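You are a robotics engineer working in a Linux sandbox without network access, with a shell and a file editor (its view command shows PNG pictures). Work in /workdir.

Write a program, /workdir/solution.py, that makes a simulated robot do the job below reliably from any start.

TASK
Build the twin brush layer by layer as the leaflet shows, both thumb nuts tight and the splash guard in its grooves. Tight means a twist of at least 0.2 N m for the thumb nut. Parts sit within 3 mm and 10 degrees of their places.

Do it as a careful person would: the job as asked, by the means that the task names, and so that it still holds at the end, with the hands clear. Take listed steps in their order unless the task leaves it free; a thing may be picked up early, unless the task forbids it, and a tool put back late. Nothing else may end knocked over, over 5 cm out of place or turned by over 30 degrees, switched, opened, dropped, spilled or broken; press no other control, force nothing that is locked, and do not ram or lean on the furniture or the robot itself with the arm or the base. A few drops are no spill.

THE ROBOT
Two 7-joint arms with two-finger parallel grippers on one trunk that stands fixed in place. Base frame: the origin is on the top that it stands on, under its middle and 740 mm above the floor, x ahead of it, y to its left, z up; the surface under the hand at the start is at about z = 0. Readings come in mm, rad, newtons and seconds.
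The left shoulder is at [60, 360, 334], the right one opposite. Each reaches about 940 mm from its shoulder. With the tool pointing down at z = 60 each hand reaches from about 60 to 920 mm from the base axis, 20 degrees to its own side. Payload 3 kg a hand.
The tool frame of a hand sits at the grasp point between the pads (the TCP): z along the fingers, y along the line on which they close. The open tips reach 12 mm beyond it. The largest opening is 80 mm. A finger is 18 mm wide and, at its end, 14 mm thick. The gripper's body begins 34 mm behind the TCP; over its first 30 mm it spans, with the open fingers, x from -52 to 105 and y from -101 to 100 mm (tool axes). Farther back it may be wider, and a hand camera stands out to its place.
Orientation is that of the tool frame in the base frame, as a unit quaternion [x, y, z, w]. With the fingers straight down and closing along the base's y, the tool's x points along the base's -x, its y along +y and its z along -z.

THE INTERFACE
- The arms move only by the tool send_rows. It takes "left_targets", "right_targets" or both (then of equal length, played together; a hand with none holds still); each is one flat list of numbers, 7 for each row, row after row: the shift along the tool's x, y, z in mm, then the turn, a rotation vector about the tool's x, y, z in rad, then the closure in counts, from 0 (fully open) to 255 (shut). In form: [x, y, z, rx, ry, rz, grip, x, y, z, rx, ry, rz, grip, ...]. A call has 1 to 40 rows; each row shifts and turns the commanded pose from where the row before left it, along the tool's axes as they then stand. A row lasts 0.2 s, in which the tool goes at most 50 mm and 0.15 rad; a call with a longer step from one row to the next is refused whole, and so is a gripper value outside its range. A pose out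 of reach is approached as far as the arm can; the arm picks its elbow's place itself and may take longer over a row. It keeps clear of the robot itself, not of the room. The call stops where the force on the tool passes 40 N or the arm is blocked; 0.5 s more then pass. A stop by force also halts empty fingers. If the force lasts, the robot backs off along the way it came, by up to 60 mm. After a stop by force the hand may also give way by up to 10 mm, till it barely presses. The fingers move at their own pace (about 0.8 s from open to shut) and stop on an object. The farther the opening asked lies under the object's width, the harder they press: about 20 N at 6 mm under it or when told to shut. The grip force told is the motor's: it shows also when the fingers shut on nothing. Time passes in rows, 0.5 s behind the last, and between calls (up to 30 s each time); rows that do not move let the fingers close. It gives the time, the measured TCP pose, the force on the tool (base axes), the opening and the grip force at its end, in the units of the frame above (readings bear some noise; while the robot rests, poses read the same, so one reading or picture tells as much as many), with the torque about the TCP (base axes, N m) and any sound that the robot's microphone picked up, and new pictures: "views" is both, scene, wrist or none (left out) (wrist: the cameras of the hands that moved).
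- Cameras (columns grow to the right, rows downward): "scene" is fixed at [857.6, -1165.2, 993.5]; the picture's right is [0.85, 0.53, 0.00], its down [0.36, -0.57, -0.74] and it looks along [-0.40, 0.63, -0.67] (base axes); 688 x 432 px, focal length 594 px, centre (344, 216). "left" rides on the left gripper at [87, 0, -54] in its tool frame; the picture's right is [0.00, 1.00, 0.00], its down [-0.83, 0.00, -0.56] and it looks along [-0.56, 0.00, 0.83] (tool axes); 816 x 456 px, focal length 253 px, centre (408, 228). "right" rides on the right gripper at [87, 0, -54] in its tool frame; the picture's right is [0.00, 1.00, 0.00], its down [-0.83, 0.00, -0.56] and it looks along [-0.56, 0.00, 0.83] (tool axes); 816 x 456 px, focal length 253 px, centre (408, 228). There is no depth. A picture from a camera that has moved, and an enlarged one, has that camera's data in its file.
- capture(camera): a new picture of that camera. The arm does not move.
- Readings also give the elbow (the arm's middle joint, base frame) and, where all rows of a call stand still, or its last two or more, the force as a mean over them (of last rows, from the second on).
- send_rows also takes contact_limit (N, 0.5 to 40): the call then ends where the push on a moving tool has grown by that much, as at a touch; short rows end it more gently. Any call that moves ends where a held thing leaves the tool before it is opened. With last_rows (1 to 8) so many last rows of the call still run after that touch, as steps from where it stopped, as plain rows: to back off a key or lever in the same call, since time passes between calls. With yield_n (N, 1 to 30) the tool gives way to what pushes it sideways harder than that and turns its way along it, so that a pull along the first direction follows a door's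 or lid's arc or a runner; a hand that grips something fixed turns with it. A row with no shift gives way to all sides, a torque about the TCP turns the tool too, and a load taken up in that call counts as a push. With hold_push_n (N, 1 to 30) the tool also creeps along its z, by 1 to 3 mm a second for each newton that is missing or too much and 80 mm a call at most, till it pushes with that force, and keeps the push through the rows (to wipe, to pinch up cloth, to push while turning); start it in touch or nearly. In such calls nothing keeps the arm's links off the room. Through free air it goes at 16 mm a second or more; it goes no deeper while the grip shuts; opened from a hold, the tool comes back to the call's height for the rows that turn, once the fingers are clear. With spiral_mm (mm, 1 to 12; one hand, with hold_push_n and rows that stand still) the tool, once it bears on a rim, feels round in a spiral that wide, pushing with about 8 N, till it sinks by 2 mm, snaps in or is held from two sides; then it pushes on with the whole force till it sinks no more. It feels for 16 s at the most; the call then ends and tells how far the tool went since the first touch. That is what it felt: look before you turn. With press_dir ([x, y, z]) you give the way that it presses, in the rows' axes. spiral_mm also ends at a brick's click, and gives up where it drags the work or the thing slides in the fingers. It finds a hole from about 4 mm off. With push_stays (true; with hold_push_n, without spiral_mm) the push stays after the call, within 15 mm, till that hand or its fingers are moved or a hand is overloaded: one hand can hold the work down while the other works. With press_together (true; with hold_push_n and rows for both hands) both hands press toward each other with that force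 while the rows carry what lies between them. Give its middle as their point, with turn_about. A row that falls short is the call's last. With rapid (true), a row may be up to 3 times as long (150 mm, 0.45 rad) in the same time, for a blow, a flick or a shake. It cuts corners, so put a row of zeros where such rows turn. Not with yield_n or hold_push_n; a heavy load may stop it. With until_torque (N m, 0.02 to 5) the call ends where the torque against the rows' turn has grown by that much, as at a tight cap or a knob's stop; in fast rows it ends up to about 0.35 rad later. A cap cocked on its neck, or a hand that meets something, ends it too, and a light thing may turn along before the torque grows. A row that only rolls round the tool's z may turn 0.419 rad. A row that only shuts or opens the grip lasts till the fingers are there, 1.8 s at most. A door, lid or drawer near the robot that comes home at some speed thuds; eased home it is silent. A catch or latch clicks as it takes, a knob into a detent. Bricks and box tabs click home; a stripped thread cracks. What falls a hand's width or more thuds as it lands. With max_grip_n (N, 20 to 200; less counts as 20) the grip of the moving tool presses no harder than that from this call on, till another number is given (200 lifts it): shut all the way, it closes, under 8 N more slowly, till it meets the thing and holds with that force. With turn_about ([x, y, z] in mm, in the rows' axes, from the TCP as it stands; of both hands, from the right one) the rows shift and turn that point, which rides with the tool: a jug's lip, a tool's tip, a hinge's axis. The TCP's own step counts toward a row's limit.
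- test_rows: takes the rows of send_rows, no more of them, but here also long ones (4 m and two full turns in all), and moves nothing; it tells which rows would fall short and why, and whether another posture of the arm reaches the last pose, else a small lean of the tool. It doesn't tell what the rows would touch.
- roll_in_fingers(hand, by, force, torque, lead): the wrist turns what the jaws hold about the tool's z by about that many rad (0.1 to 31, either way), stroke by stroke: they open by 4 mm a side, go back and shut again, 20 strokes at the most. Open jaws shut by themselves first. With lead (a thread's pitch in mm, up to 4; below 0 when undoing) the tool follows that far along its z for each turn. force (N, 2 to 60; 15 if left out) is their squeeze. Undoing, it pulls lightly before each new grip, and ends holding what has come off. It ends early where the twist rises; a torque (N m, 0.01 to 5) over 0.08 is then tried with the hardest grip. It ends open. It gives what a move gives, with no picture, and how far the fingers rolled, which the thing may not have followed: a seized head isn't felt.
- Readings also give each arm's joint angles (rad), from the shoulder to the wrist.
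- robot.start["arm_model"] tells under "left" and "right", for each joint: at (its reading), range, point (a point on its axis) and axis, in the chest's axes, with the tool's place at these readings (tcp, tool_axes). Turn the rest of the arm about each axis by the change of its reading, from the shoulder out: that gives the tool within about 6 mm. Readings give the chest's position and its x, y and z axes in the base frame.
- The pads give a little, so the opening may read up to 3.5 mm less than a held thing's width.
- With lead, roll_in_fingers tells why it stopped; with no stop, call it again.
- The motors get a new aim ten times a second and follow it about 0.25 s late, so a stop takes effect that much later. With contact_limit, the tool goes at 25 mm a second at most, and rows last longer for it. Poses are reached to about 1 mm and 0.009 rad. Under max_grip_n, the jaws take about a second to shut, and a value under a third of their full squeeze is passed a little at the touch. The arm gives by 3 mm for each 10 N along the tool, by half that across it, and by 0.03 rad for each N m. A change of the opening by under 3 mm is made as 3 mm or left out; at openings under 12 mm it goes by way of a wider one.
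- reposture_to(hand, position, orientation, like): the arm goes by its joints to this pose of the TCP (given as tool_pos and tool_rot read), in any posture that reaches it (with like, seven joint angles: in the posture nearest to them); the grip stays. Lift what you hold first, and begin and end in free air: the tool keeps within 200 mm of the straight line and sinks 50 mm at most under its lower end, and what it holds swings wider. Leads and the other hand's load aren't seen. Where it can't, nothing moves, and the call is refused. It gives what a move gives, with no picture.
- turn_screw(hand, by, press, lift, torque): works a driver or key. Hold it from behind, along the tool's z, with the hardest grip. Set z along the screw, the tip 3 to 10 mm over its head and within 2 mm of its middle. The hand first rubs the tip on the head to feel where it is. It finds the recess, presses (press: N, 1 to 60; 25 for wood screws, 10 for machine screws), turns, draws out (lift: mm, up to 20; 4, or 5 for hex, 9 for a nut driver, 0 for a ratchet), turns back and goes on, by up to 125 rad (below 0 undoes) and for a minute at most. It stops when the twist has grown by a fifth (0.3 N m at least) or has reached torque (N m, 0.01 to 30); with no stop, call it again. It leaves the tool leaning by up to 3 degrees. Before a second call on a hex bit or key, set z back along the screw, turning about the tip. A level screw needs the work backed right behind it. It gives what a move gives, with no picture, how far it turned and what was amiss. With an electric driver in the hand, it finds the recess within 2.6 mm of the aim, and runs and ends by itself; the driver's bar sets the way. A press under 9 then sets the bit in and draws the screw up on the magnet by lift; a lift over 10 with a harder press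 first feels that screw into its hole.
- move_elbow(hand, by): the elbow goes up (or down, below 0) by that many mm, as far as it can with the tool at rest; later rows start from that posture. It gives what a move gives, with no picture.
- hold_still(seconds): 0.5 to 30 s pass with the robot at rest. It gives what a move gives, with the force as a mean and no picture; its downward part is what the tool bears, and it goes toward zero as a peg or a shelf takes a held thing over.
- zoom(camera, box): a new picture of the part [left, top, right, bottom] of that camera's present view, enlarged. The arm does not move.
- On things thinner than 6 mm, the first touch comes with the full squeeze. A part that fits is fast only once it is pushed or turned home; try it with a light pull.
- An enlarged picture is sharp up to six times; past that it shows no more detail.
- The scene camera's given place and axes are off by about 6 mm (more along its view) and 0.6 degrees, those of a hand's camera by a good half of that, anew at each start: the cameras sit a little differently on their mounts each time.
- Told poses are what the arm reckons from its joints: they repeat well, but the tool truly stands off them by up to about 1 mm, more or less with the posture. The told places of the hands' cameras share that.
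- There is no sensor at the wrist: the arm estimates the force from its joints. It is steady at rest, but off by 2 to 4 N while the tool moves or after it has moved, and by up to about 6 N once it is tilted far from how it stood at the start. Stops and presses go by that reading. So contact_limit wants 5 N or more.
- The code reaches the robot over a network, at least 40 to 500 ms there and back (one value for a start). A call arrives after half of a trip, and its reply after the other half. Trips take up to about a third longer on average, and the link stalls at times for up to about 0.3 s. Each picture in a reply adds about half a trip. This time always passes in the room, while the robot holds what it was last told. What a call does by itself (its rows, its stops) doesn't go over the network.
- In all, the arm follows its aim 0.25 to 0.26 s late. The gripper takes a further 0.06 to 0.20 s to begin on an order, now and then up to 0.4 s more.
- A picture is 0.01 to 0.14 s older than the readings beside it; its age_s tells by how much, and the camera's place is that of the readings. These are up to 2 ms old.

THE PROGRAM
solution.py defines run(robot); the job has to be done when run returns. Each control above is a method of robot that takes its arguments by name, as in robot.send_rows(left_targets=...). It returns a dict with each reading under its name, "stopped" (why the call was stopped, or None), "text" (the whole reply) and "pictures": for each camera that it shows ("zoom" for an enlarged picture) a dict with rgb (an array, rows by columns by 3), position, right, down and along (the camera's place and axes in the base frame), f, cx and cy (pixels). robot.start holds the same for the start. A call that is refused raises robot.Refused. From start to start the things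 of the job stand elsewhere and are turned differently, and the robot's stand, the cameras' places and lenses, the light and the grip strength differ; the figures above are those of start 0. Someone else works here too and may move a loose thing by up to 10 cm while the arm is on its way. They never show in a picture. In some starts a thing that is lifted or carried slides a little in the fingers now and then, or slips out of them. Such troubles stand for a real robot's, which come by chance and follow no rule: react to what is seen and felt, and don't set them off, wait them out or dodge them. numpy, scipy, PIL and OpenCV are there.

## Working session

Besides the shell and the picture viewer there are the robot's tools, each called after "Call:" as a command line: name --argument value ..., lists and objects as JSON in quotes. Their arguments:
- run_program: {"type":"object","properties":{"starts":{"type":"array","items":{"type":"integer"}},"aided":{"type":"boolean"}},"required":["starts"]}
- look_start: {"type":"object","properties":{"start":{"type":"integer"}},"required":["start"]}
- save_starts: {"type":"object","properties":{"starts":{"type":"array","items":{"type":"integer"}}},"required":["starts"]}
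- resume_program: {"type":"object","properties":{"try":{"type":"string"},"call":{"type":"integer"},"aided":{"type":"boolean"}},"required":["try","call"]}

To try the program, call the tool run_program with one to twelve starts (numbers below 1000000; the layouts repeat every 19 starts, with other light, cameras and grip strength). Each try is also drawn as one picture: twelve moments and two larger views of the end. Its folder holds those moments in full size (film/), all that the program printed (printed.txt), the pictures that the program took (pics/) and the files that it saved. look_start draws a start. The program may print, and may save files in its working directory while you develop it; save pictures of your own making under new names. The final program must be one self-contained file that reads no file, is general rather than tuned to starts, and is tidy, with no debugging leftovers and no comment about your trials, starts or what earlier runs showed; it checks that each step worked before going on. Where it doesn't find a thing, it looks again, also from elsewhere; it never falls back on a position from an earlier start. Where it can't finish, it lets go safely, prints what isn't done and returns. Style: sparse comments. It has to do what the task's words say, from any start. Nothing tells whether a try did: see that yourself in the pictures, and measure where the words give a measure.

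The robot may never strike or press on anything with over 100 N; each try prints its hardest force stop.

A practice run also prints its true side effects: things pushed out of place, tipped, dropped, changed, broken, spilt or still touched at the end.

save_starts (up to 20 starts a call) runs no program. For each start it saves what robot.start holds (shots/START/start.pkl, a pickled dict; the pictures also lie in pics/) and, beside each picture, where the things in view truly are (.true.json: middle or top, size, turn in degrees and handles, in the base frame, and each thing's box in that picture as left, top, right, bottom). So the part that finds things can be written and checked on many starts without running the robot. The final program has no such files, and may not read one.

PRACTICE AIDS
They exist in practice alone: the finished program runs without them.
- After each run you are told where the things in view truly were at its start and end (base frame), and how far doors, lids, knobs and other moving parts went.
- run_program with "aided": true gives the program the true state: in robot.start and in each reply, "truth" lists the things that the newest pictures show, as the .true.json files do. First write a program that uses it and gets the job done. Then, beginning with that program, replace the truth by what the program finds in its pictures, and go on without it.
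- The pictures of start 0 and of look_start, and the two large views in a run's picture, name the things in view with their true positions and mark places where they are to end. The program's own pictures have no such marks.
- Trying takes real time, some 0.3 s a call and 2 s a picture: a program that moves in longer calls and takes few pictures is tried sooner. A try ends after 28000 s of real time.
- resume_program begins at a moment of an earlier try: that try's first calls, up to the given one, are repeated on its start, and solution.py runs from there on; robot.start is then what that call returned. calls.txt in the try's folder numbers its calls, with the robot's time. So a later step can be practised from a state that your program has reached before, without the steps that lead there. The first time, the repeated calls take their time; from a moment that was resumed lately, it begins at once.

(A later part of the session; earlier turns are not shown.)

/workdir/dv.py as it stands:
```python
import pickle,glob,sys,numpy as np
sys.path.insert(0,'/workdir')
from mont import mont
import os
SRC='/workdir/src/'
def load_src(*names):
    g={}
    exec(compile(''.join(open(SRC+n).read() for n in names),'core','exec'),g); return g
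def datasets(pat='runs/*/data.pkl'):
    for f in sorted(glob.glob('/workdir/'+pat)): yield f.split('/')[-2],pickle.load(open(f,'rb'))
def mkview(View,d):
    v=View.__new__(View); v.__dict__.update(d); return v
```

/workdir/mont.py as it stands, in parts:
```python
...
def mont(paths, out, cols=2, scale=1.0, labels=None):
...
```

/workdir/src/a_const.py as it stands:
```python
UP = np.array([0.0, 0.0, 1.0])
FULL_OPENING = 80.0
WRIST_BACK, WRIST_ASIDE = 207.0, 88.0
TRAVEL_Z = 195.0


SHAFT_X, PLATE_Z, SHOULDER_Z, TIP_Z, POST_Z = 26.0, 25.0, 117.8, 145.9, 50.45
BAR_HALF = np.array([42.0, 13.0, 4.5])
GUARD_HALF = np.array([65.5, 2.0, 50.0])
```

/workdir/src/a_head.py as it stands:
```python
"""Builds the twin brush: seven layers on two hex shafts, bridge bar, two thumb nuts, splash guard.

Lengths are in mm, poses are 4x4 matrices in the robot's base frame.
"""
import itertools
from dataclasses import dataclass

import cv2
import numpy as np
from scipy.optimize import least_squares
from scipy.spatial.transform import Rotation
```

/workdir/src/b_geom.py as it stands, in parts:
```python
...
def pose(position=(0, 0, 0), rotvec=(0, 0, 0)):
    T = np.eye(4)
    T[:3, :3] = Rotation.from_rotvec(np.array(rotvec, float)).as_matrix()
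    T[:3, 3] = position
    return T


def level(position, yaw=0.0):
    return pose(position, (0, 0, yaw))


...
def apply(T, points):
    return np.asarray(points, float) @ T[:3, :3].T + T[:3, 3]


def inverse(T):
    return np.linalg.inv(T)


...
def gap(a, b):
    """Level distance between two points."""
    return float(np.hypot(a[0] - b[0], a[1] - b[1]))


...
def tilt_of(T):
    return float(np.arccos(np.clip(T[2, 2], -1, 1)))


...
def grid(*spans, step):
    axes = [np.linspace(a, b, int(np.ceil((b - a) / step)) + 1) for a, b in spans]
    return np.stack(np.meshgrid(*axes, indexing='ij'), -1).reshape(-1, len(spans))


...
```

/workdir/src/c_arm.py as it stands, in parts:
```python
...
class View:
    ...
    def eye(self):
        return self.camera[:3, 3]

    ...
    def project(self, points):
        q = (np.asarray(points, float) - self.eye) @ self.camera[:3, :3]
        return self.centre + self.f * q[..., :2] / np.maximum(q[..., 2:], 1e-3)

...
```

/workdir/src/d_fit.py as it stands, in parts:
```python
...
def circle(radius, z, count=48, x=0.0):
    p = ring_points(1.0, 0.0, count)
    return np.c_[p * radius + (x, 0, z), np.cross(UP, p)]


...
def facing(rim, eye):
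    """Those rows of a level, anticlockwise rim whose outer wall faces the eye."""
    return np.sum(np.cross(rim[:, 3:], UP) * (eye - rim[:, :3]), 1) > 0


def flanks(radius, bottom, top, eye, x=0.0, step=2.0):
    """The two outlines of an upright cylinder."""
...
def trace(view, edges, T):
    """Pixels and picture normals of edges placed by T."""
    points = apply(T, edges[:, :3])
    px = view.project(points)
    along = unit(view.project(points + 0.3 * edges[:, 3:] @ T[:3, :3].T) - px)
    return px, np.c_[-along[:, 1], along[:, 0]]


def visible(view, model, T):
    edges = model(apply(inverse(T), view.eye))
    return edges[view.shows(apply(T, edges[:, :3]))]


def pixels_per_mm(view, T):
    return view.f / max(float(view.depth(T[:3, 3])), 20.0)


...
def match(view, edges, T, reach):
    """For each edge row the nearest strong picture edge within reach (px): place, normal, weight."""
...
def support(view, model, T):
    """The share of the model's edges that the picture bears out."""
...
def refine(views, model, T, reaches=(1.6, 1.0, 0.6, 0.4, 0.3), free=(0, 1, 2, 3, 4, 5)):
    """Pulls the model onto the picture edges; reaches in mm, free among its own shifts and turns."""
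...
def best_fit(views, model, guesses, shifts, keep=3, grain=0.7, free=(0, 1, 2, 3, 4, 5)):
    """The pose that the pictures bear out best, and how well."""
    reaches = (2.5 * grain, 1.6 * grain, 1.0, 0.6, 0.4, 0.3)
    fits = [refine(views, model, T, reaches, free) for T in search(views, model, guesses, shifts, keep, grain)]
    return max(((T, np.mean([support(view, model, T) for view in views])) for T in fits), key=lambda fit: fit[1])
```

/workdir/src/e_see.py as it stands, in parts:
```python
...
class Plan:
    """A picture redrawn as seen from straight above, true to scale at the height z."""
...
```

Call:
run_program --starts '[0,3,7,8,10,12]' --aided true

```text
start 0: the program ran to its end; ended at 71 s after 49 calls; force stops 0; side effects: none; picture: runs/011_start0/film.png
truly, at the start (base frame, mm): blue brush ring middle [320.0, -465.0, 7.0], turned 60.0 degrees; spacer middle [503.0, -344.0, 16.0], turned 14.0 degrees; yellow brush ring middle [225.0, -270.0, 14.0], turned -58.0 degrees; spacer middle [604.0, -315.0, 16.0], turned -39.0 degrees; blue brush ring middle [339.0, -134.0, 16.0], turned -23.0 degrees; spacer middle [460.0, -144.0, 16.0], turned 73.0 degrees; yellow brush ring middle [668.0, -359.0, 16.0], turned 3.0 degrees; spacer middle [111.0, 8.0, 16.0], turned 125.0 degrees; blue brush ring middle [121.0, -170.0, 13.0], turned -108.0 degrees; spacer middle [539.0, -203.0, 16.0], turned -42.0 degrees; yellow brush ring middle [507.0, -497.0, 16.0], turned 81.0 degrees; spacer middle [249.0, -170.0, 16.0], turned 66.0 degrees; blue brush ring middle [310.0, 83.0, 16.0], turned 111.0 degrees; spacer middle [635.0, -522.0, 16.0], turned -167.0 degrees; bridge bar middle [357.0, -322.0, 21.0], turned -45.0 degrees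; splash guard middle [283.0, 35.0, 59.0], turned -45.0 degrees
truly, at the end (base frame, mm): blue brush ring middle [320.0, -465.0, 7.0], turned 60.0 degrees; spacer middle [503.0, -344.0, 16.0], turned 14.0 degrees; yellow brush ring middle [225.0, -270.0, 14.0], turned -58.0 degrees; spacer middle [604.0, -315.0, 16.0], turned -39.0 degrees; blue brush ring middle [339.0, -134.0, 16.0], turned -23.0 degrees; spacer middle [460.0, -144.0, 16.0], turned 73.0 degrees; yellow brush ring middle [668.0, -359.0, 16.0], turned 3.0 degrees; spacer middle [111.0, 8.0, 16.0], turned 125.0 degrees; blue brush ring middle [121.0, -170.0, 13.0], turned -108.0 degrees; spacer middle [539.0, -203.0, 16.0], turned -42.0 degrees; yellow brush ring middle [507.0, -497.0, 16.0], turned 81.0 degrees; spacer middle [249.0, -170.0, 16.0], turned 66.0 degrees; blue brush ring middle [310.0, 83.0, 16.0], turned 111.0 degrees; spacer middle [635.0, -522.0, 16.0], turned -167.0 degrees; bridge bar middle [357.0, -322.0, 21.0], turned -45.0 degrees; splash guard middle [283.0, 35.0, 59.0], turned -45.0 degrees
base 0.4 [667.9 285.6  -4.7] 141.0 0.25
base 0.35 [ 426.2 -249.2    1.7] -45.2 0.84
cal 0.74 cal 0.8 cal 0.79 [-1.4 -0.8  0.9] [ 0.07 -0.06 -0.  ] [ 426.9 -252. ] -45.18 0.12
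{'blue ring': 4, 'yellow ring': 3, 'bridge bar': 1, 'splash guard': 1, 'thumb nut': 2, 'spacer': 7}
real 95 70.6

start 3: the program ran to its end; ended at 60 s after 47 calls; force stops 0; side effects: none; picture: runs/011_start3/film.png
truly, at the start (base frame, mm): blue brush ring middle [120.0, -184.0, 10.0], turned 75.0 degrees; spacer middle [711.0, -320.0, 16.0], turned -34.0 degrees; yellow brush ring middle [374.0, -444.0, 10.0], turned -98.0 degrees; spacer middle [495.0, -151.0, 16.0], turned 171.0 degrees; blue brush ring middle [411.0, -60.0, 16.0], turned 121.0 degrees; spacer middle [622.0, -402.0, 16.0], turned -168.0 degrees; yellow brush ring middle [600.0, -290.0, 16.0], turned -169.0 degrees; spacer middle [319.0, 78.0, 16.0], turned 163.0 degrees; blue brush ring middle [212.0, -285.0, 10.0], turned 110.0 degrees; spacer middle [663.0, -357.0, 16.0], turned -174.0 degrees; yellow brush ring middle [536.0, -579.0, 15.0], turned -78.0 degrees; spacer middle [102.0, -55.0, 16.0], turned 54.0 degrees; blue brush ring middle [226.0, 21.0, 16.0], turned -138.0 degrees; spacer middle [664.0, -606.0, 16.0], turned 100.0 degrees; bridge bar middle [357.0, -322.0, 21.0], turned -45.0 degrees; splash guard middle [283.0, 35.0, 59.0], turned -45.0 degrees
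truly, at the end (base frame, mm): blue brush ring middle [120.0, -184.0, 10.0], turned 75.0 degrees; spacer middle [711.0, -320.0, 16.0], turned -34.0 degrees; yellow brush ring middle [374.0, -444.0, 10.0], turned -98.0 degrees; spacer middle [495.0, -151.0, 16.0], turned 171.0 degrees; spacer middle [622.0, -402.0, 16.0], turned -168.0 degrees; yellow brush ring middle [600.0, -290.0, 16.0], turned -169.0 degrees; blue brush ring middle [212.0, -285.0, 10.0], turned 110.0 degrees; spacer middle [663.0, -357.0, 16.0], turned -174.0 degrees; yellow brush ring middle [536.0, -579.0, 15.0], turned -78.0 degrees; spacer middle [664.0, -606.0, 16.0], turned 100.0 degrees; bridge bar middle [357.0, -322.0, 21.0], turned -45.0 degrees; thumb nut middle [717.0, -414.0, 18.0], turned 11.0 degrees; twin brush base middle [433.0, -245.0, 77.0], turned -45.0 degrees; leaflet middle [635.0, -56.0, 133.0], turned -45.0 degrees; twin brush kit board middle [435.0, -244.0, 12.0], turned -45.0 degrees
base 0.3 [ 432.3 -254.4    1. ] -45.4 0.82
cal 0.8 cal 0.79 cal 0.79 [ 4.3 -3.9 -1.4] [-0.21 -0.01 -0.15] [ 428.7 -251.7] -45.13 0.11
{'blue ring': 4, 'yellow ring': 3, 'bridge bar': 1, 'splash guard': 1, 'thumb nut': 2, 'spacer': 7}
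real 88 59.8

start 7: the program ran to its end; ended at 61 s after 51 calls; force stops 0; side effects: none; picture: runs/011_start7/film.png
truly, at the start (base frame, mm): blue brush ring middle [267.0, -367.0, 7.0], turned -111.0 degrees; spacer middle [596.0, -405.0, 16.0], turned -45.0 degrees; yellow brush ring middle [415.0, -439.0, 16.0], turned 157.0 degrees; spacer middle [544.0, -178.0, 16.0], turned 67.0 degrees; blue brush ring middle [339.0, -134.0, 16.0], turned -23.0 degrees; spacer middle [644.0, -267.0, 16.0], turned 151.0 degrees; yellow brush ring middle [544.0, -339.0, 16.0], turned -12.0 degrees; spacer middle [195.0, 64.0, 16.0], turned -49.0 degrees; blue brush ring middle [208.0, -290.0, 7.0], turned -33.0 degrees; spacer middle [643.0, -344.0, 16.0], turned -33.0 degrees; yellow brush ring middle [516.0, -600.0, 7.0], turned -40.0 degrees; spacer middle [112.0, -118.0, 16.0], turned -172.0 degrees; blue brush ring middle [270.0, -44.0, 16.0], turned -169.0 degrees; spacer middle [617.0, -584.0, 16.0], turned -153.0 degrees; bridge bar middle [357.0, -322.0, 21.0], turned -45.0 degrees; splash guard middle [283.0, 35.0, 59.0], turned -45.0 degrees
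truly, at the end (base frame, mm): blue brush ring middle [267.0, -367.0, 7.0], turned -111.0 degrees; spacer middle [596.0, -405.0, 16.0], turned -45.0 degrees; yellow brush ring middle [415.0, -439.0, 16.0], turned 157.0 degrees; spacer middle [544.0, -178.0, 16.0], turned 67.0 degrees; blue brush ring middle [339.0, -134.0, 16.0], turned -23.0 degrees; spacer middle [644.0, -267.0, 16.0], turned 151.0 degrees; yellow brush ring middle [544.0, -339.0, 16.0], turned -12.0 degrees; spacer middle [195.0, 64.0, 16.0], turned -49.0 degrees; blue brush ring middle [208.0, -290.0, 7.0], turned -33.0 degrees; spacer middle [643.0, -344.0, 16.0], turned -33.0 degrees; yellow brush ring middle [516.0, -600.0, 7.0], turned -40.0 degrees; spacer middle [112.0, -118.0, 16.0], turned -172.0 degrees; blue brush ring middle [270.0, -44.0, 16.0], turned -169.0 degrees; spacer middle [617.0, -584.0, 16.0], turned -153.0 degrees; bridge bar middle [357.0, -322.0, 21.0], turned -45.0 degrees; splash guard middle [283.0, 35.0, 59.0], turned -45.0 degrees
base 0.45 [ 4.329e+02 -2.513e+02  2.000e-01] -45.2 0.76
cal 0.82 cal 0.71 cal 0.79 [ 2.5 -2.2 -2.4] [ 0.3  -0.11 -0.16] [ 427.8 -252. ] -45.01 0.11
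{'blue ring': 4, 'yellow ring': 3, 'bridge bar': 1, 'splash guard': 1, 'thumb nut': 2, 'spacer': 7}
real 91 61.3

start 8: the program ran to its end; ended at 56 s after 48 calls; force stops 0; side effects: none; picture: runs/011_start8/film.png
truly, at the start (base frame, mm): blue brush ring middle [368.0, -436.0, 10.0], turned 110.0 degrees; spacer middle [652.0, -334.0, 16.0], turned 128.0 degrees; yellow brush ring middle [294.0, -368.0, 10.0], turned -50.0 degrees; spacer middle [544.0, -176.0, 16.0], turned -114.0 degrees; blue brush ring middle [324.0, -154.0, 16.0], turned 178.0 degrees; spacer middle [605.0, -286.0, 16.0], turned 30.0 degrees; yellow brush ring middle [544.0, -339.0, 16.0], turned -12.0 degrees; spacer middle [385.0, -20.0, 16.0], turned -88.0 degrees; blue brush ring middle [164.0, -195.0, 16.0], turned 106.0 degrees; spacer middle [483.0, -114.0, 16.0], turned 27.0 degrees; yellow brush ring middle [267.0, -267.0, 16.0], turned -85.0 degrees; spacer middle [105.0, -88.0, 16.0], turned 137.0 degrees; blue brush ring middle [272.0, -67.0, 16.0], turned 21.0 degrees; spacer middle [596.0, -566.0, 16.0], turned -107.0 degrees; bridge bar middle [357.0, -322.0, 21.0], turned -45.0 degrees; splash guard middle [283.0, 35.0, 59.0], turned -45.0 degrees
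truly, at the end (base frame, mm): blue brush ring middle [368.0, -436.0, 10.0], turned 110.0 degrees; spacer middle [652.0, -334.0, 16.0], turned 128.0 degrees; yellow brush ring middle [294.0, -368.0, 10.0], turned -50.0 degrees; spacer middle [544.0, -176.0, 16.0], turned -114.0 degrees; blue brush ring middle [324.0, -154.0, 16.0], turned 178.0 degrees; spacer middle [605.0, -286.0, 16.0], turned 30.0 degrees; yellow brush ring middle [544.0, -339.0, 16.0], turned -12.0 degrees; spacer middle [385.0, -20.0, 16.0], turned -88.0 degrees; blue brush ring middle [164.0, -195.0, 16.0], turned 106.0 degrees; spacer middle [483.0, -114.0, 16.0], turned 27.0 degrees; yellow brush ring middle [267.0, -267.0, 16.0], turned -85.0 degrees; spacer middle [105.0, -88.0, 16.0], turned 137.0 degrees; blue brush ring middle [272.0, -67.0, 16.0], turned 21.0 degrees; spacer middle [596.0, -566.0, 16.0], turned -107.0 degrees; bridge bar middle [357.0, -322.0, 21.0], turned -45.0 degrees; splash guard middle [283.0, 35.0, 59.0], turned -45.0 degrees
base 0.81 [ 426.1 -249.7    2.7] -45.0 0.7
cal 0.79 cal 0.7 cal 0.82 [-0.9  2.   3.5] [ 0.2  -0.24 -0.13] [ 428.9 -251.4] -44.9 0.13
{'blue ring': 4, 'yellow ring': 3, 'bridge bar': 1, 'splash guard': 1, 'thumb nut': 2, 'spacer': 7}
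real 88 55.7

start 10: the program ran to its end; ended at 72 s after 55 calls; force stops 0; side effects: none; picture: runs/011_start10/film.png
truly, at the start (base frame, mm): blue brush ring middle [318.0, -474.0, 7.0], turned -71.0 degrees; spacer middle [670.0, -360.0, 16.0], turned 120.0 degrees; yellow brush ring middle [241.0, -364.0, 7.0], turned 124.0 degrees; spacer middle [451.0, -99.0, 16.0], turned 147.0 degrees; blue brush ring middle [327.0, -150.0, 16.0], turned 76.0 degrees; spacer middle [527.0, -183.0, 16.0], turned -75.0 degrees; yellow brush ring middle [567.0, -293.0, 16.0], turned -64.0 degrees; spacer middle [298.0, 85.0, 16.0], turned -114.0 degrees; blue brush ring middle [173.0, -136.0, 16.0], turned -120.0 degrees; spacer middle [595.0, -217.0, 16.0], turned 49.0 degrees; yellow brush ring middle [497.0, -443.0, 16.0], turned -178.0 degrees; spacer middle [45.0, -160.0, 7.0], turned 44.0 degrees; blue brush ring middle [272.0, -67.0, 16.0], turned 21.0 degrees; spacer middle [653.0, -583.0, 16.0], turned 59.0 degrees; bridge bar middle [357.0, -322.0, 21.0], turned -45.0 degrees; splash guard middle [283.0, 35.0, 59.0], turned -45.0 degrees
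truly, at the end (base frame, mm): blue brush ring middle [318.0, -474.0, 7.0], turned -71.0 degrees; spacer middle [670.0, -360.0, 16.0], turned 120.0 degrees; spacer middle [451.0, -99.0, 16.0], turned 147.0 degrees; blue brush ring middle [327.0, -150.0, 16.0], turned 76.0 degrees; spacer middle [527.0, -183.0, 16.0], turned -75.0 degrees; yellow brush ring middle [567.0, -293.0, 16.0], turned -64.0 degrees; spacer middle [298.0, 85.0, 16.0], turned -114.0 degrees; blue brush ring middle [173.0, -136.0, 16.0], turned -120.0 degrees; spacer middle [595.0, -217.0, 16.0], turned 49.0 degrees; yellow brush ring middle [497.0, -443.0, 16.0], turned -178.0 degrees; spacer middle [45.0, -160.0, 7.0], turned 44.0 degrees; blue brush ring middle [272.0, -67.0, 16.0], turned 21.0 degrees; spacer middle [653.0, -583.0, 16.0], turned 59.0 degrees; splash guard middle [283.0, 35.0, 59.0], turned -45.0 degrees; thumb nut middle [164.0, 74.0, 18.0], turned -92.0 degrees; thumb nut middle [731.0, -331.0, 18.0], turned 156.0 degrees
base 0.46 [ 427.5 -249.2    4.4] -45.2 0.79
cal 0.73 cal 0.74 cal 0.84 [-1.5 -0.8  3. ] [0.33 0.01 0.04] [ 427.4 -251. ] -45.15 0.11
{'blue ring': 4, 'yellow ring': 2, 'bridge bar': 1, 'splash guard': 1, 'thumb nut': 2, 'spacer': 7}
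real 101 72.3

start 12: the program ran to its end; ended at 57 s after 53 calls; force stops 0; side effects: none; picture: runs/011_start12/film.png
truly, at the start (base frame, mm): blue brush ring middle [214.0, -260.0, 14.0], turned -10.0 degrees; spacer middle [596.0, -405.0, 16.0], turned -45.0 degrees; yellow brush ring middle [408.0, -488.0, 7.0], turned -127.0 degrees; spacer middle [475.0, -101.0, 16.0], turned 70.0 degrees; blue brush ring middle [339.0, -134.0, 16.0], turned -23.0 degrees; spacer middle [568.0, -224.0, 16.0], turned 47.0 degrees; yellow brush ring middle [539.0, -329.0, 16.0], turned -47.0 degrees; spacer middle [285.0, 93.0, 16.0], turned 45.0 degrees; blue brush ring middle [119.0, -207.0, 7.0], turned -56.0 degrees; spacer middle [519.0, -142.0, 16.0], turned 23.0 degrees; yellow brush ring middle [246.0, -379.0, 7.0], turned -36.0 degrees; spacer middle [284.0, -209.0, 16.0], turned 122.0 degrees; blue brush ring middle [231.0, -80.0, 16.0], turned -81.0 degrees; spacer middle [503.0, -649.0, 7.0], turned -59.0 degrees; bridge bar middle [357.0, -322.0, 21.0], turned -45.0 degrees; splash guard middle [283.0, 35.0, 59.0], turned -45.0 degrees
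truly, at the end (base frame, mm): blue brush ring middle [214.0, -260.0, 14.0], turned -10.0 degrees; spacer middle [596.0, -405.0, 16.0], turned -45.0 degrees; yellow brush ring middle [408.0, -488.0, 7.0], turned -127.0 degrees; spacer middle [475.0, -101.0, 16.0], turned 70.0 degrees; blue brush ring middle [339.0, -134.0, 16.0], turned -23.0 degrees; spacer middle [568.0, -224.0, 16.0], turned 47.0 degrees; yellow brush ring middle [539.0, -329.0, 16.0], turned -47.0 degrees; spacer middle [285.0, 93.0, 16.0], turned 45.0 degrees; blue brush ring middle [119.0, -207.0, 7.0], turned -56.0 degrees; spacer middle [519.0, -142.0, 16.0], turned 23.0 degrees; yellow brush ring middle [246.0, -379.0, 7.0], turned -36.0 degrees; spacer middle [284.0, -209.0, 16.0], turned 122.0 degrees; blue brush ring middle [231.0, -80.0, 16.0], turned -81.0 degrees; spacer middle [503.0, -649.0, 7.0], turned -59.0 degrees; bridge bar middle [357.0, -322.0, 21.0], turned -45.0 degrees; splash guard middle [283.0, 35.0, 59.0], turned -45.0 degrees
base 0.38 [ 4.277e+02 -2.516e+02 -4.000e-01] -44.8 0.77
cal 0.71 cal 0.72 cal 0.75 [-2.1  0.3  1.2] [-0.16  0.14  0.17] [ 429.7 -251.8] -44.82 0.15
{'blue ring': 4, 'yellow ring': 2, 'bridge bar': 1, 'splash guard': 1, 'thumb nut': 2, 'spacer': 7}
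real 87 57.3
```

```bash
cd /workdir; cat > ev1.py <<'E'
from dv import *
import cv2
G=load_src('a_head.py','a_const.py','b_geom.py','c_arm.py','d_fit.py','e_see.py','f_models.py','g_kinds.py'); globals().update(G)
def overlay(v,edges,T,col=(255,0,0),k=1):
    im=cv2.resize(v.rgb,None,fx=k,fy=k,interpolation=cv2.INTER_CUBIC)
    for p in (trace(v,edges,T)[0]+.5)*k-.5: cv2.circle(im,(int(round(p[0]*16)),int(round(p[1]*16))),18,col,-1,cv2.LINE_AA,4)
    return im
def truth_of(n):
    s=int(n.split('start')[1])%19
    import json
    out=[]
    for f in glob.glob(f'/workdir/shots/{s}/pics/*.true.json'):
        j=json.load(open(f)); out+=j if isinstance(j,list) else j.get('things',[])
    return out
if __name__=='__main__':
    ims=[]
    for n,d in datasets('runs/011*/s1.pkl'):
        o=[]
        for e in d['log']:
            if e['tag']=='close':
                T=e['T']; t=[t for t in d['truth'] if t['name'].split()[0]==e['kind'].split()[0] and gap(t['centre'],T[:3,3])<20]
                if t:
                    t=t[0]; er=np.linalg.norm(T[:3,3]-t['centre']); dt=np.degrees(tilt_of(T))-t['tilt']
                    o.append('%s %d'%(e['kind'][:2],100*e['quality'])+(' err %.0f/%.0f'%(er,dt) if er>3.5 or abs(dt)>3 else ''))
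                else: o.append('(%s %d z%.0f t%.0f)'%(e['kind'][:2],100*e['quality'],T[2,3],np.degrees(tilt_of(T))))
            if e['tag']=='nut': ims.append(e['view']['rgb'][:,170:646])
        print(n,', '.join(o))
    mont(ims[:12],'v/a.png',4,.85)
E
python3 ev1.py
```

```text
011_start0 ye 81 err 4/1, ye 83 err 5/2, sp 90, (sp 25 z16 t20), bl 83, br 80 err 3/4, (sp 39 z53 t7), (th 85 z28 t1), sp 83, sp 84, sp 81, sp 87, bl 80, bl 79, bl 86, ye 82, (sp 42 z55 t1), (th 84 z30 t1), sp 76, sp 85
011_start10 (ye 44 z19 t24), (th 93 z34 t0), (th 45 z21 t20), sp 87, sp 80, (sp 13 z17 t22), bl 78, ye 86, ye 82 err 4/1, br 71 err 2/4, (sp 31 z62 t2), sp 86, sp 84, bl 80, bl 82, bl 88, (sp 29 z62 t3), (sp 43 z60 t1), sp 86, sp 71, sp 62 err 4/0
011_start12 (th 79 z36 t35), sp 86, sp 72, ye 70 err 5/1, ye 85, br 71 err 3/4, (th 53 z19 t22), sp 81, sp 83, (sp 41 z11 t18), sp 58, bl 71 err 4/1, bl 79, bl 75 err 4/1, bl 80, (sp 36 z55 t1), sp 42 err 13/2, sp 76, sp 53 err 4/1
011_start3 ye 81, sp 87, sp 88, sp 79, sp 83, (sp 27 z11 t20), ye 80 err 4/1, ye 86, br 73 err 1/3, (sp 47 z56 t1), (th 82 z30 t1), sp 82, bl 78, bl 80, bl 86, bl 77 err 5/0, sp 85, sp 89, (th 78 z35 t1)
011_start7 ye 79 err 4/2, (th 76 z34 t30), sp 87, sp 79, sp 87, bl 68 err 4/8, ye 80, ye 82, br 74 err 1/4, (sp 33 z63 t1), (sp 28 z62 t2), sp 86, sp 88, bl 79 err 4/2, bl 78, bl 76 err 6/2, (sp 34 z59 t1), (sp 47 z58 t1), sp 69, (sp 25 z19 t19), sp 34 err 16/26, (th 85 z35 t0), sp 83
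011_start8 (th 80 z31 t2), sp 91, sp 59, (sp 16 z19 t22), (sp 22 z16 t20), bl 75, ye 75, ye 75, br 64, (sp 43 z52 t2), sp 87, sp 84, sp 86, bl 77, bl 79, bl 78 err 4/1, ye 74, (th 88 z29 t0), sp 86, sp 55 err 5/1
```

View /workdir/v/a.png

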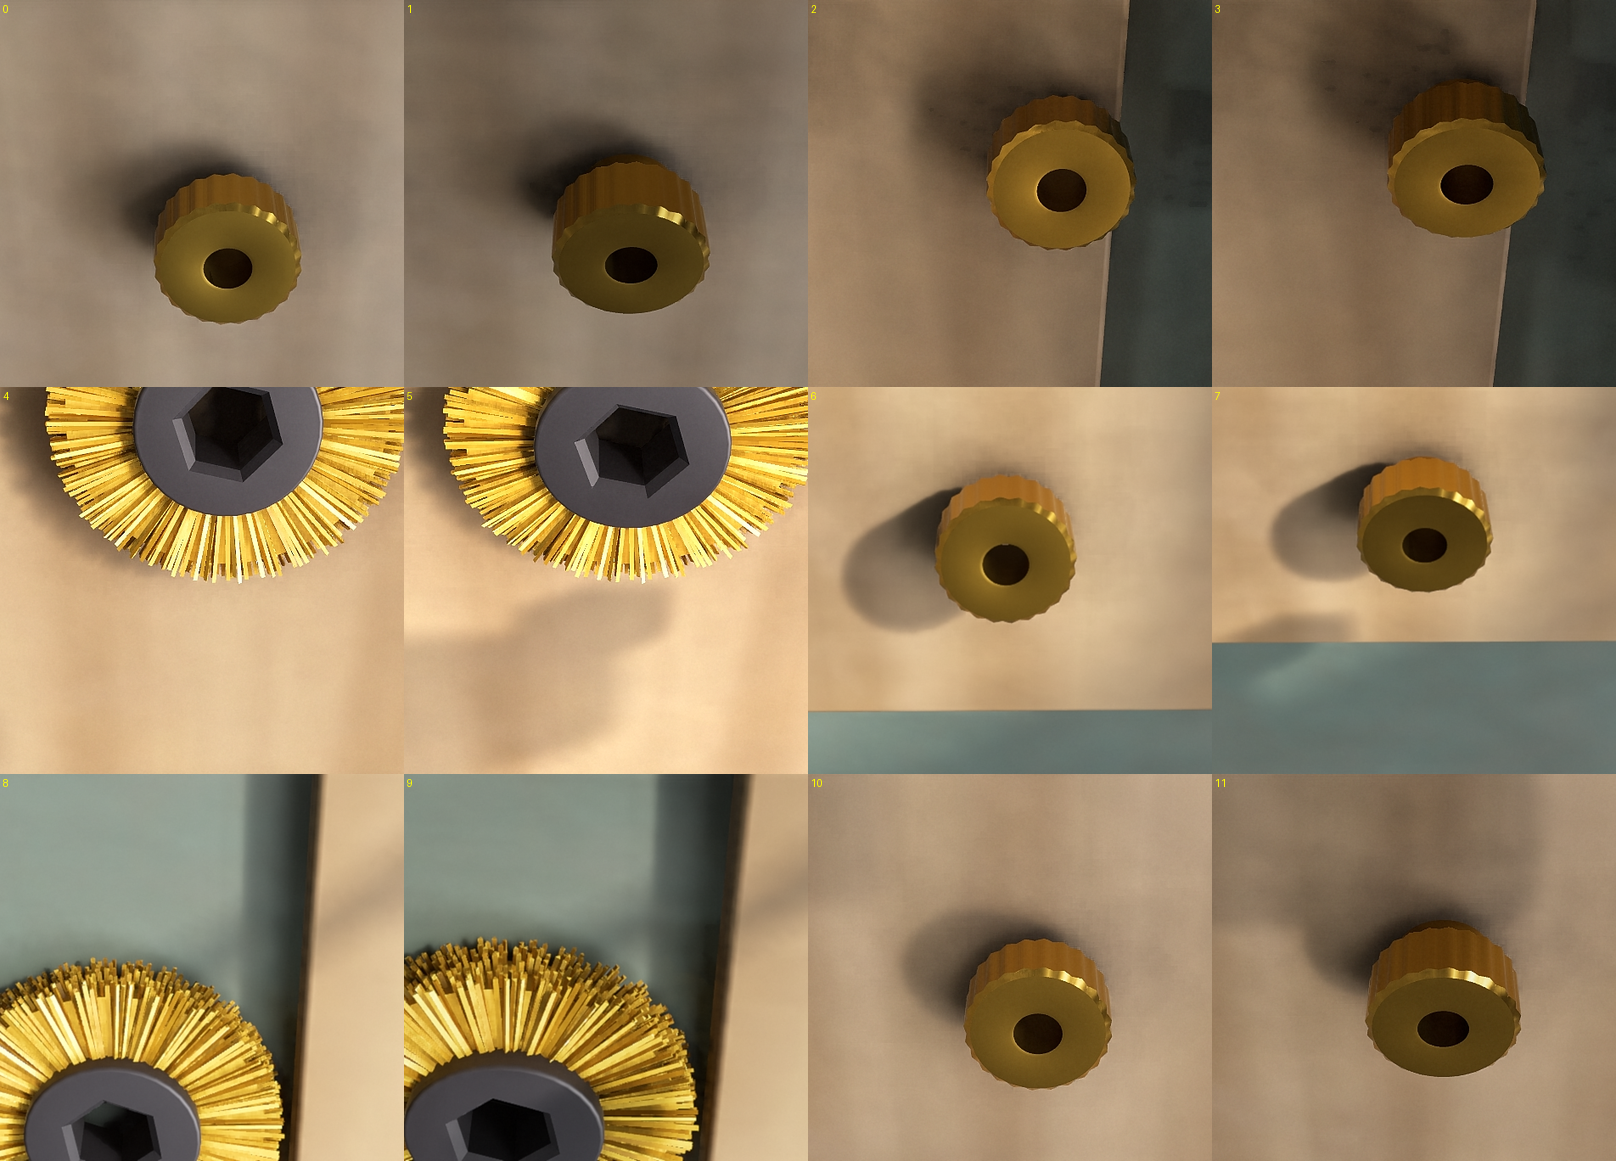

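```bash
cd /workdir; cat > s.py <<'E'
from ev1 import *
D=dict(datasets('runs/011*/s1.pkl'))
ims=[]
for n in('011_start10','011_start12'):
    S=[e for e in D[n]['log'] if e['tag']=='survey']; ims+=[S[1]['view']['rgb'],S[2]['view']['rgb']]
for n,d in D.items():
    print(n,[(round(e['colour'],2),round(e['quality'],2),(inverse(d['base'])@e['T'])[:3,3].round().tolist()) for e in d['log'] if e['tag']=='close' and e['kind']=='splash guard'])
    for e in d['log']:
        if e['tag']=='close' and e['kind']=='spacer' and e['quality']<.6 and any(t['name']=='spacer' and gap(t['centre'],e['top'])<25 for t in d['truth']):
            v=mkview(View,e['view']); ims.append(overlay(v,visible(v,spacer_model,e['T']),e['T']))
mont(ims[:10],'v/a.png',2,.8)
E
python3 s.py
```

```text
011_start0 [(0.68, np.float64(0.4), [25.0, 118.0, 53.0]), (0.72, np.float64(0.42), [-285.0, 102.0, 55.0])]
011_start10 [(0.63, np.float64(0.31), [40.0, 125.0, 62.0]), (0.63, np.float64(0.3), [-55.0, 138.0, 62.0]), (0.62, np.float64(0.44), [-284.0, 100.0, 60.0])]
011_start12 [(0.71, np.float64(0.36), [-216.0, -116.0, 55.0]), (0.66, np.float64(0.42), [-294.0, 99.0, 55.0])]
011_start3 [(0.83, np.float64(0.47), [24.0, 122.0, 56.0])]
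011_start7 [(0.72, np.float64(0.34), [36.0, -121.0, 63.0]), (0.7, np.float64(0.29), [11.0, 122.0, 62.0]), (0.86, np.float64(0.35), [-154.0, -118.0, 59.0]), (0.72, np.float64(0.48), [-12.0, -119.0, 58.0])]
011_start8 [(0.67, np.float64(0.44), [73.0, 115.0, 52.0])]
```

View /workdir/v/a.png

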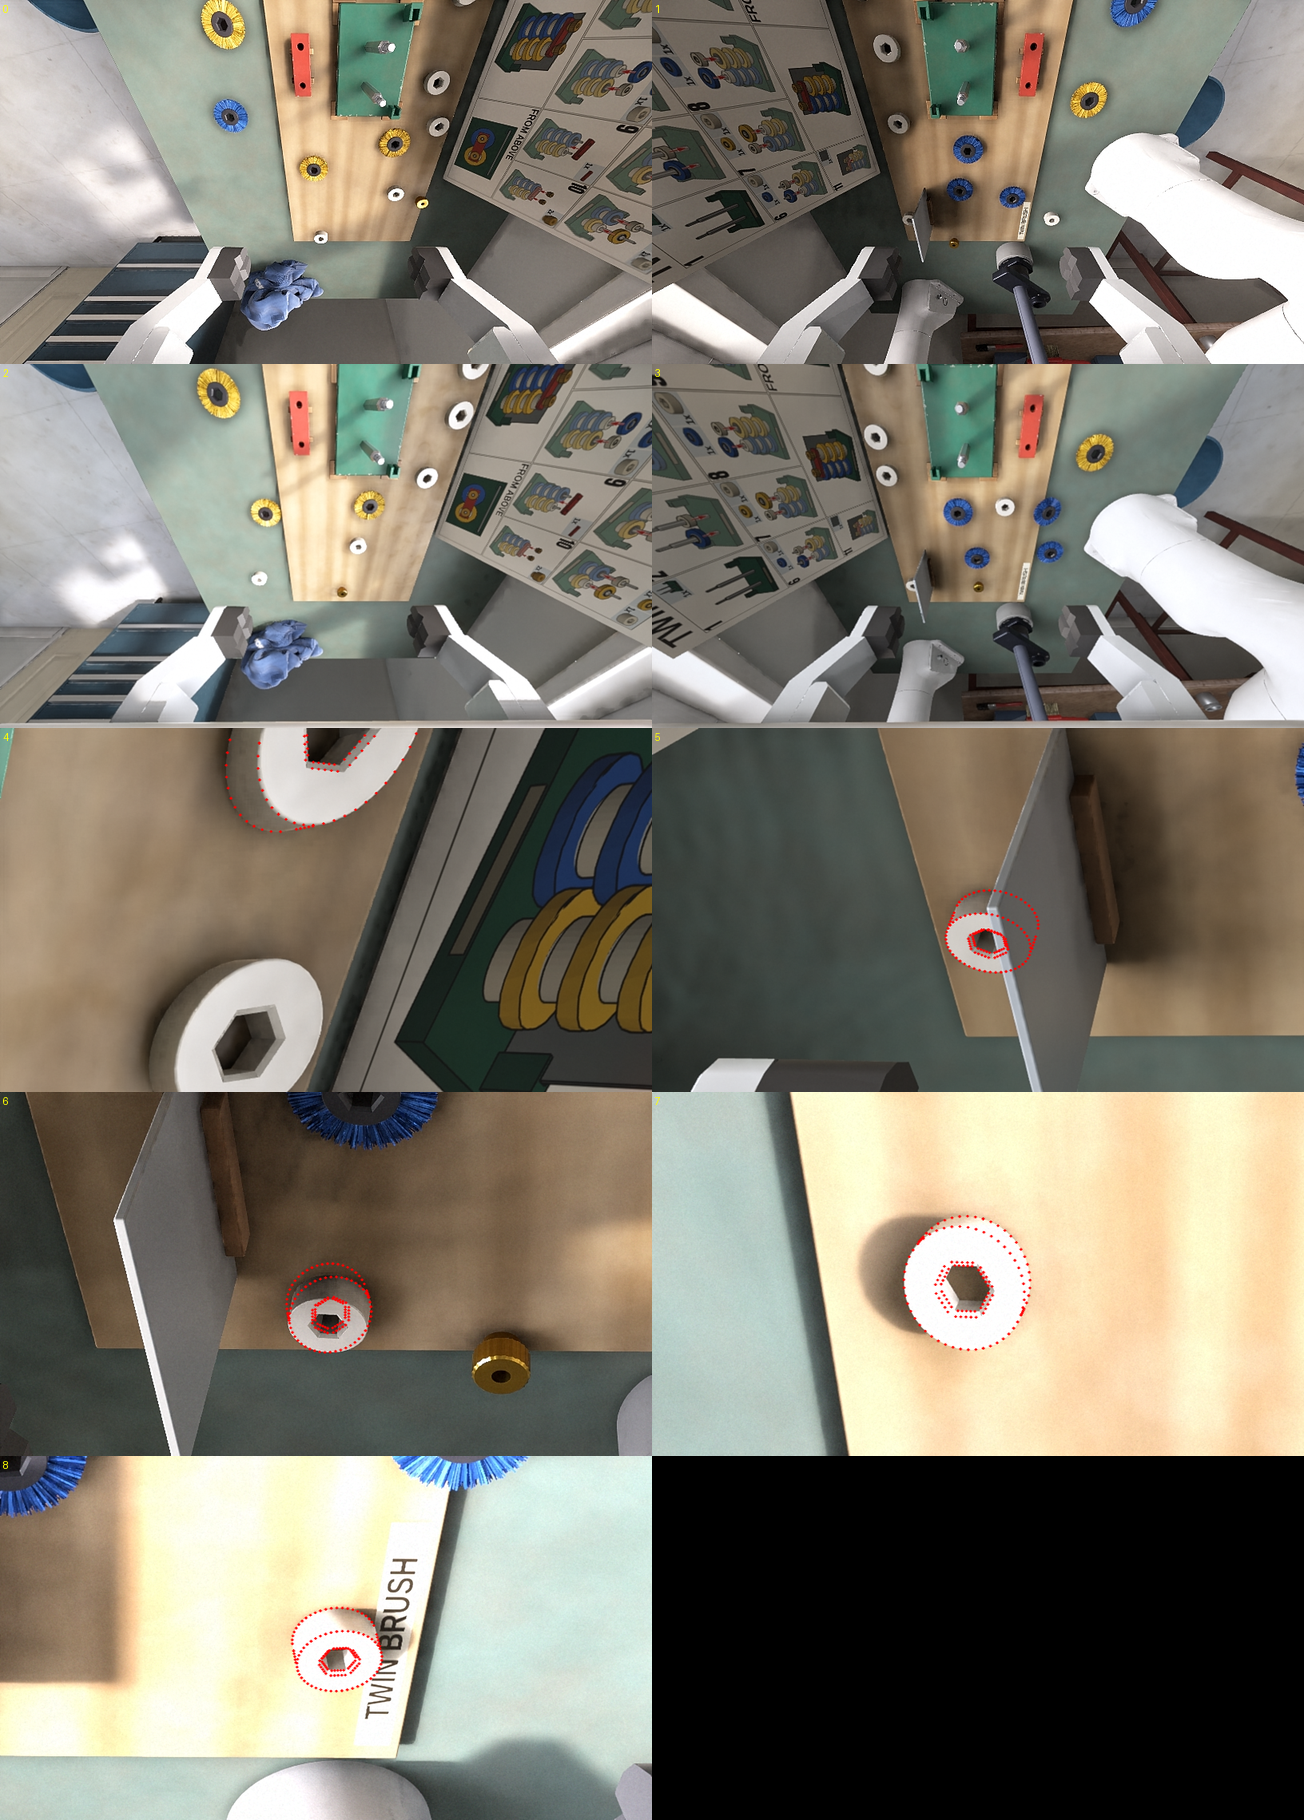

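```bash
cd /workdir; cat > s.py <<'E'
from ev1 import *
import fitdisc
def nm(d):
    def m(eye):
        f=facing(circle(12,7),eye)
        return np.vstack([circle(d['rt'],9.)[f],circle(d['rf'],d['zf'])[~f],circle(d['rh'],9.,24),circle(d['rc'],d['zc'])[f],circle(d['rc'],d['zb'])[f],flanks(d['rs'],-1,6,eye,step=1.5)])
    return m
D=dict(rt=11.7,rf=12.,zf=8.7,rh=4.1,rc=12.7,zc=7.7,zb=-2.7,rs=12.9)
S=[]
for n,d in datasets('runs/011*/s1.pkl'):
    for e in d['log']:
        if e['tag']=='nut' and e['T'][2,3]>25:
            v=mkview(View,e['view']); p=e['T'][:3,3]; p=v.eye+(p-v.eye)*(18-v.eye[2])/(p[2]-v.eye[2])
            T,q=best_fit([v],nm(D),[level(p)],grid((-12,12),(-12,12),(0,0),step=.5),free=(0,1)); S.append([v,T])
keys=list(D)
for reach in(1,.8,.6,.4,.3):
    obs=[]
    for s in S:
        v=s[0]; s[1]=T=refine([v],nm(D),s[1],(reach,reach),(0,1)); eye=apply(inverse(T),v.eye)
        t,nr,w=match(v,nm(D)(eye),T,max(2,reach*pixels_per_mm(v,T)))
        f=lambda d,T:np.sum((trace(v,nm(d)(eye),T)[0]-t)*nr,1)
        r=f(D,T); w=np.sqrt(w/(1+(r/(reach*3))**2))
        Jd=np.array([(f({**D,k:D[k]+1e-3},T)-r)/1e-3 for k in keys]).T*w[:,None]
        Jp=np.array([(f(D,T@pose(x[:3],x[3:]))-r)/1e-5 for x in np.eye(6)[:2]*1e-5]).T*w[:,None]
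        Pj=lambda A:A-Jp@np.linalg.lstsq(Jp,A,rcond=None)[0]
        obs.append((Pj(Jd),Pj(r*w)))
    J=np.vstack([o[0] for o in obs]);r=np.concatenate([o[1] for o in obs])
    for k,x in zip(keys,-np.linalg.solve(J.T@J+np.eye(len(keys))*3,J.T@r)): D[k]+=x
print({k:round(float(x),2) for k,x in D.items()})
ims=[]
for v,T0 in S:
    T=refine([v],nm(D),T0,(.6,.4,.3,.3),range(5)); print((T-T0)[:3,3].round(1),np.degrees(tilt_of(T)).round(1),round(support(v,nm(D),T),2),end=' | ')
    c=v.project(T[:3,3]).astype(int); ims.append(overlay(v,visible(v,nm(D),T),T,k=2)[max(0,2*c[1]-200):2*c[1]+260,2*c[0]-230:2*c[0]+230])
mont(ims[:6],'v/a.png',3,1)
E
python3 s.py
```

```text
{'rt': 11.97, 'rf': 12.06, 'zf': 9.14, 'rh': 4.32, 'rc': 13.1, 'zc': 8.15, 'zb': -1.92, 'rs': 13.13}
[-0.2  0.2  0.4] 0.2 0.73 | [-0.4  0.4  0.5] 0.3 0.77 | [ 0.2 -0.1 -0.3] 0.5 0.71 | [-0.8  0.4  0.9] 0.7 0.21 | [-0.  -0.1  0.1] 0.9 0.67 | [ 0.2 -0.1 -0.4] 0.5 0.83 | [ 0.  -0.  -0.1] 0.1 0.79 | [-0.1  0.1  0. ] 0.4 0.87 | [ 0.2 -0.2 -0.2] 0.7 0.72 | [ 0.2 -0.1 -0.2] 0.3 0.81 | [ 0.1 -0.  -0. ] 0.4 0.68 | [ 0.1 -0.  -0.2] 0.5 0.77 | 
```

View /workdir/v/a.png

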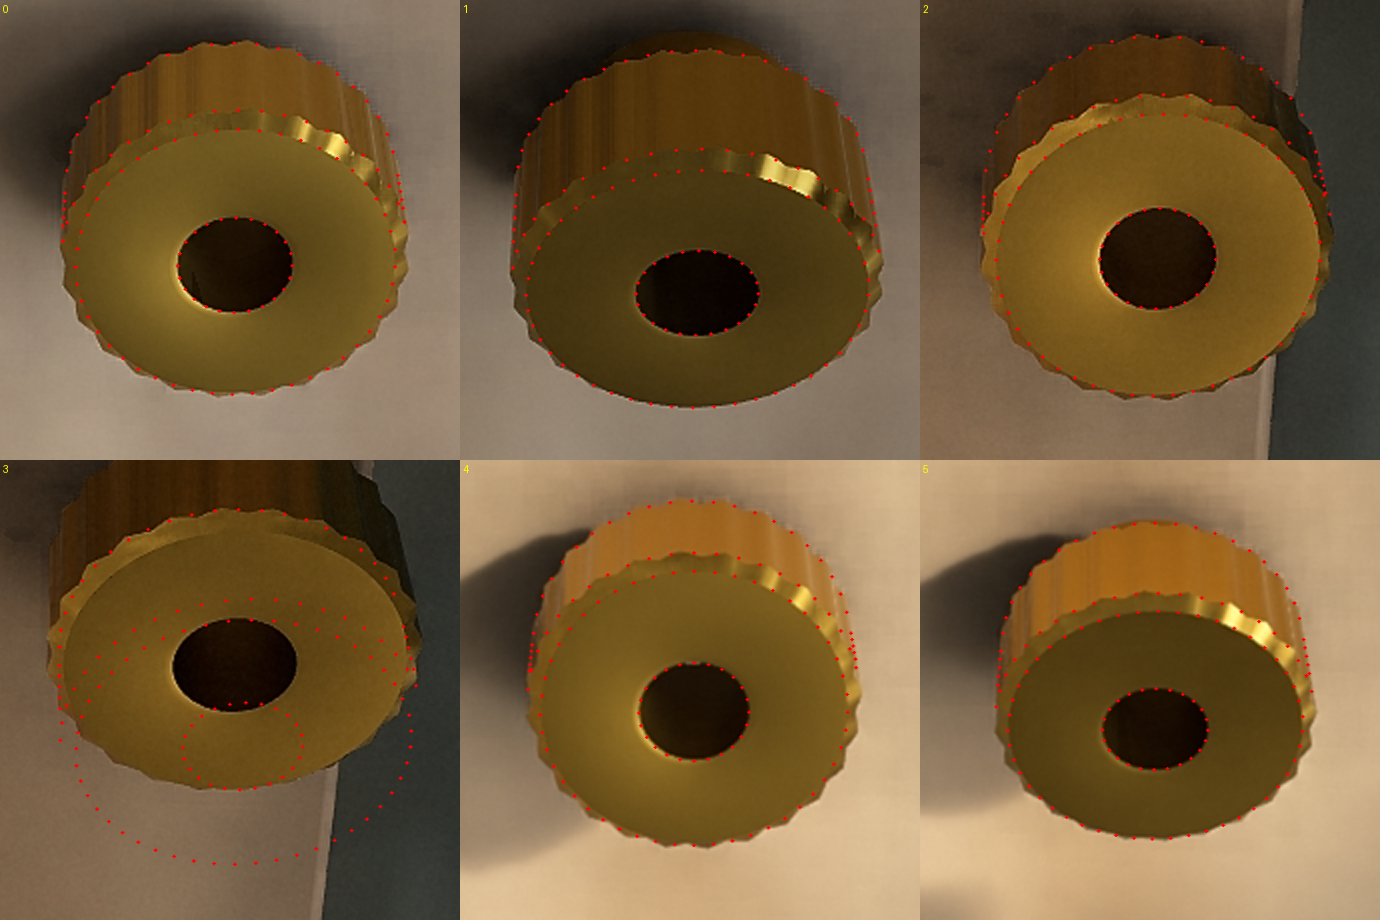

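```bash
cd /workdir; cat > s.py <<'E'
from ev1 import *
# board outline relative to the base, from wood-colour profiles
for n,d in datasets('runs/011*/s1.pkl'):
    S=[mkview(View,e['view']) for e in d['log'] if e['tag']=='survey']; o=[]
    for k,ac,al,ax in((0,(380,460),(-100,100),0),(3,(-460,-380),(-100,60),0),(1,(100,250),(-180,-110),1),(3,(-400,-260),(140,210),1)):
        P=Plan(S[k],d['base'],ac,al,9,1.); p=np.median(P.r-P.b,ax); g=abs(np.diff(p)); o.append((ac,al)[ax][0]+g.argmax()+.5)
    print(n,o)
E
python3 s.py; python3 - <<'E'
import pickle,numpy as np
for s in range(0,19,3):
    st=pickle.load(open(f'/workdir/shots/{s}/start.pkl','rb')); print(s,st['left_tool_pos'],st['right_tool_pos'],st['chest position'])
print([j['range'] for j in st['arm_model']['right']['joints']] if 'joints' in st['arm_model']['right'] else st['arm_model']['right']['range'])
E
```

```text
011_start0 [np.float64(419.5), np.float64(-419.5), np.float64(-149.5), np.float64(170.5)]
011_start10 [np.float64(420.5), np.float64(-422.5), np.float64(-150.5), np.float64(170.5)]
011_start12 [np.float64(422.5), np.float64(-420.5), np.float64(-152.5), np.float64(172.5)]
011_start3 [np.float64(420.5), np.float64(-420.5), np.float64(-150.5), np.float64(170.5)]
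011_start7 [np.float64(421.5), np.float64(-421.5), np.float64(-151.5), np.float64(171.5)]
011_start8 [np.float64(420.5), np.float64(-420.5), np.float64(-151.5), np.float64(172.5)]
0 [552.8, -90.5, 339.0] [356.2, -422.7, 363.0] [0.0, 0.1, 333.9]
3 [585.0, -1.4, 356.5] [413.8, -444.1, 268.3] [0.2, -0.0, 333.8]
6 [484.2, -33.3, 280.9] [375.5, -440.2, 357.7] [-0.1, -0.0, 334.1]
9 [557.9, -44.5, 308.3] [423.4, -527.4, 318.9] [-0.1, 0.0, 334.1]
12 [597.0, -22.2, 308.3] [304.9, -462.4, 355.7] [0.0, 0.0, 334.1]
15 [600.8, -40.3, 345.2] [367.6, -562.3, 258.9] [-0.3, 0.0, 334.0]
18 [560.0, -21.5, 324.0] [417.5, -560.5, 313.1] [-0.1, -0.2, 334.1]
[[-2.86234, 2.86234], [-1.72788, 1.72788], [-2.86234, 2.86234], [0.10472, 3.03687], [-2.86234, 2.86234], [-0.57596, 3.12414], [-3.64774, 2.07694]]
```

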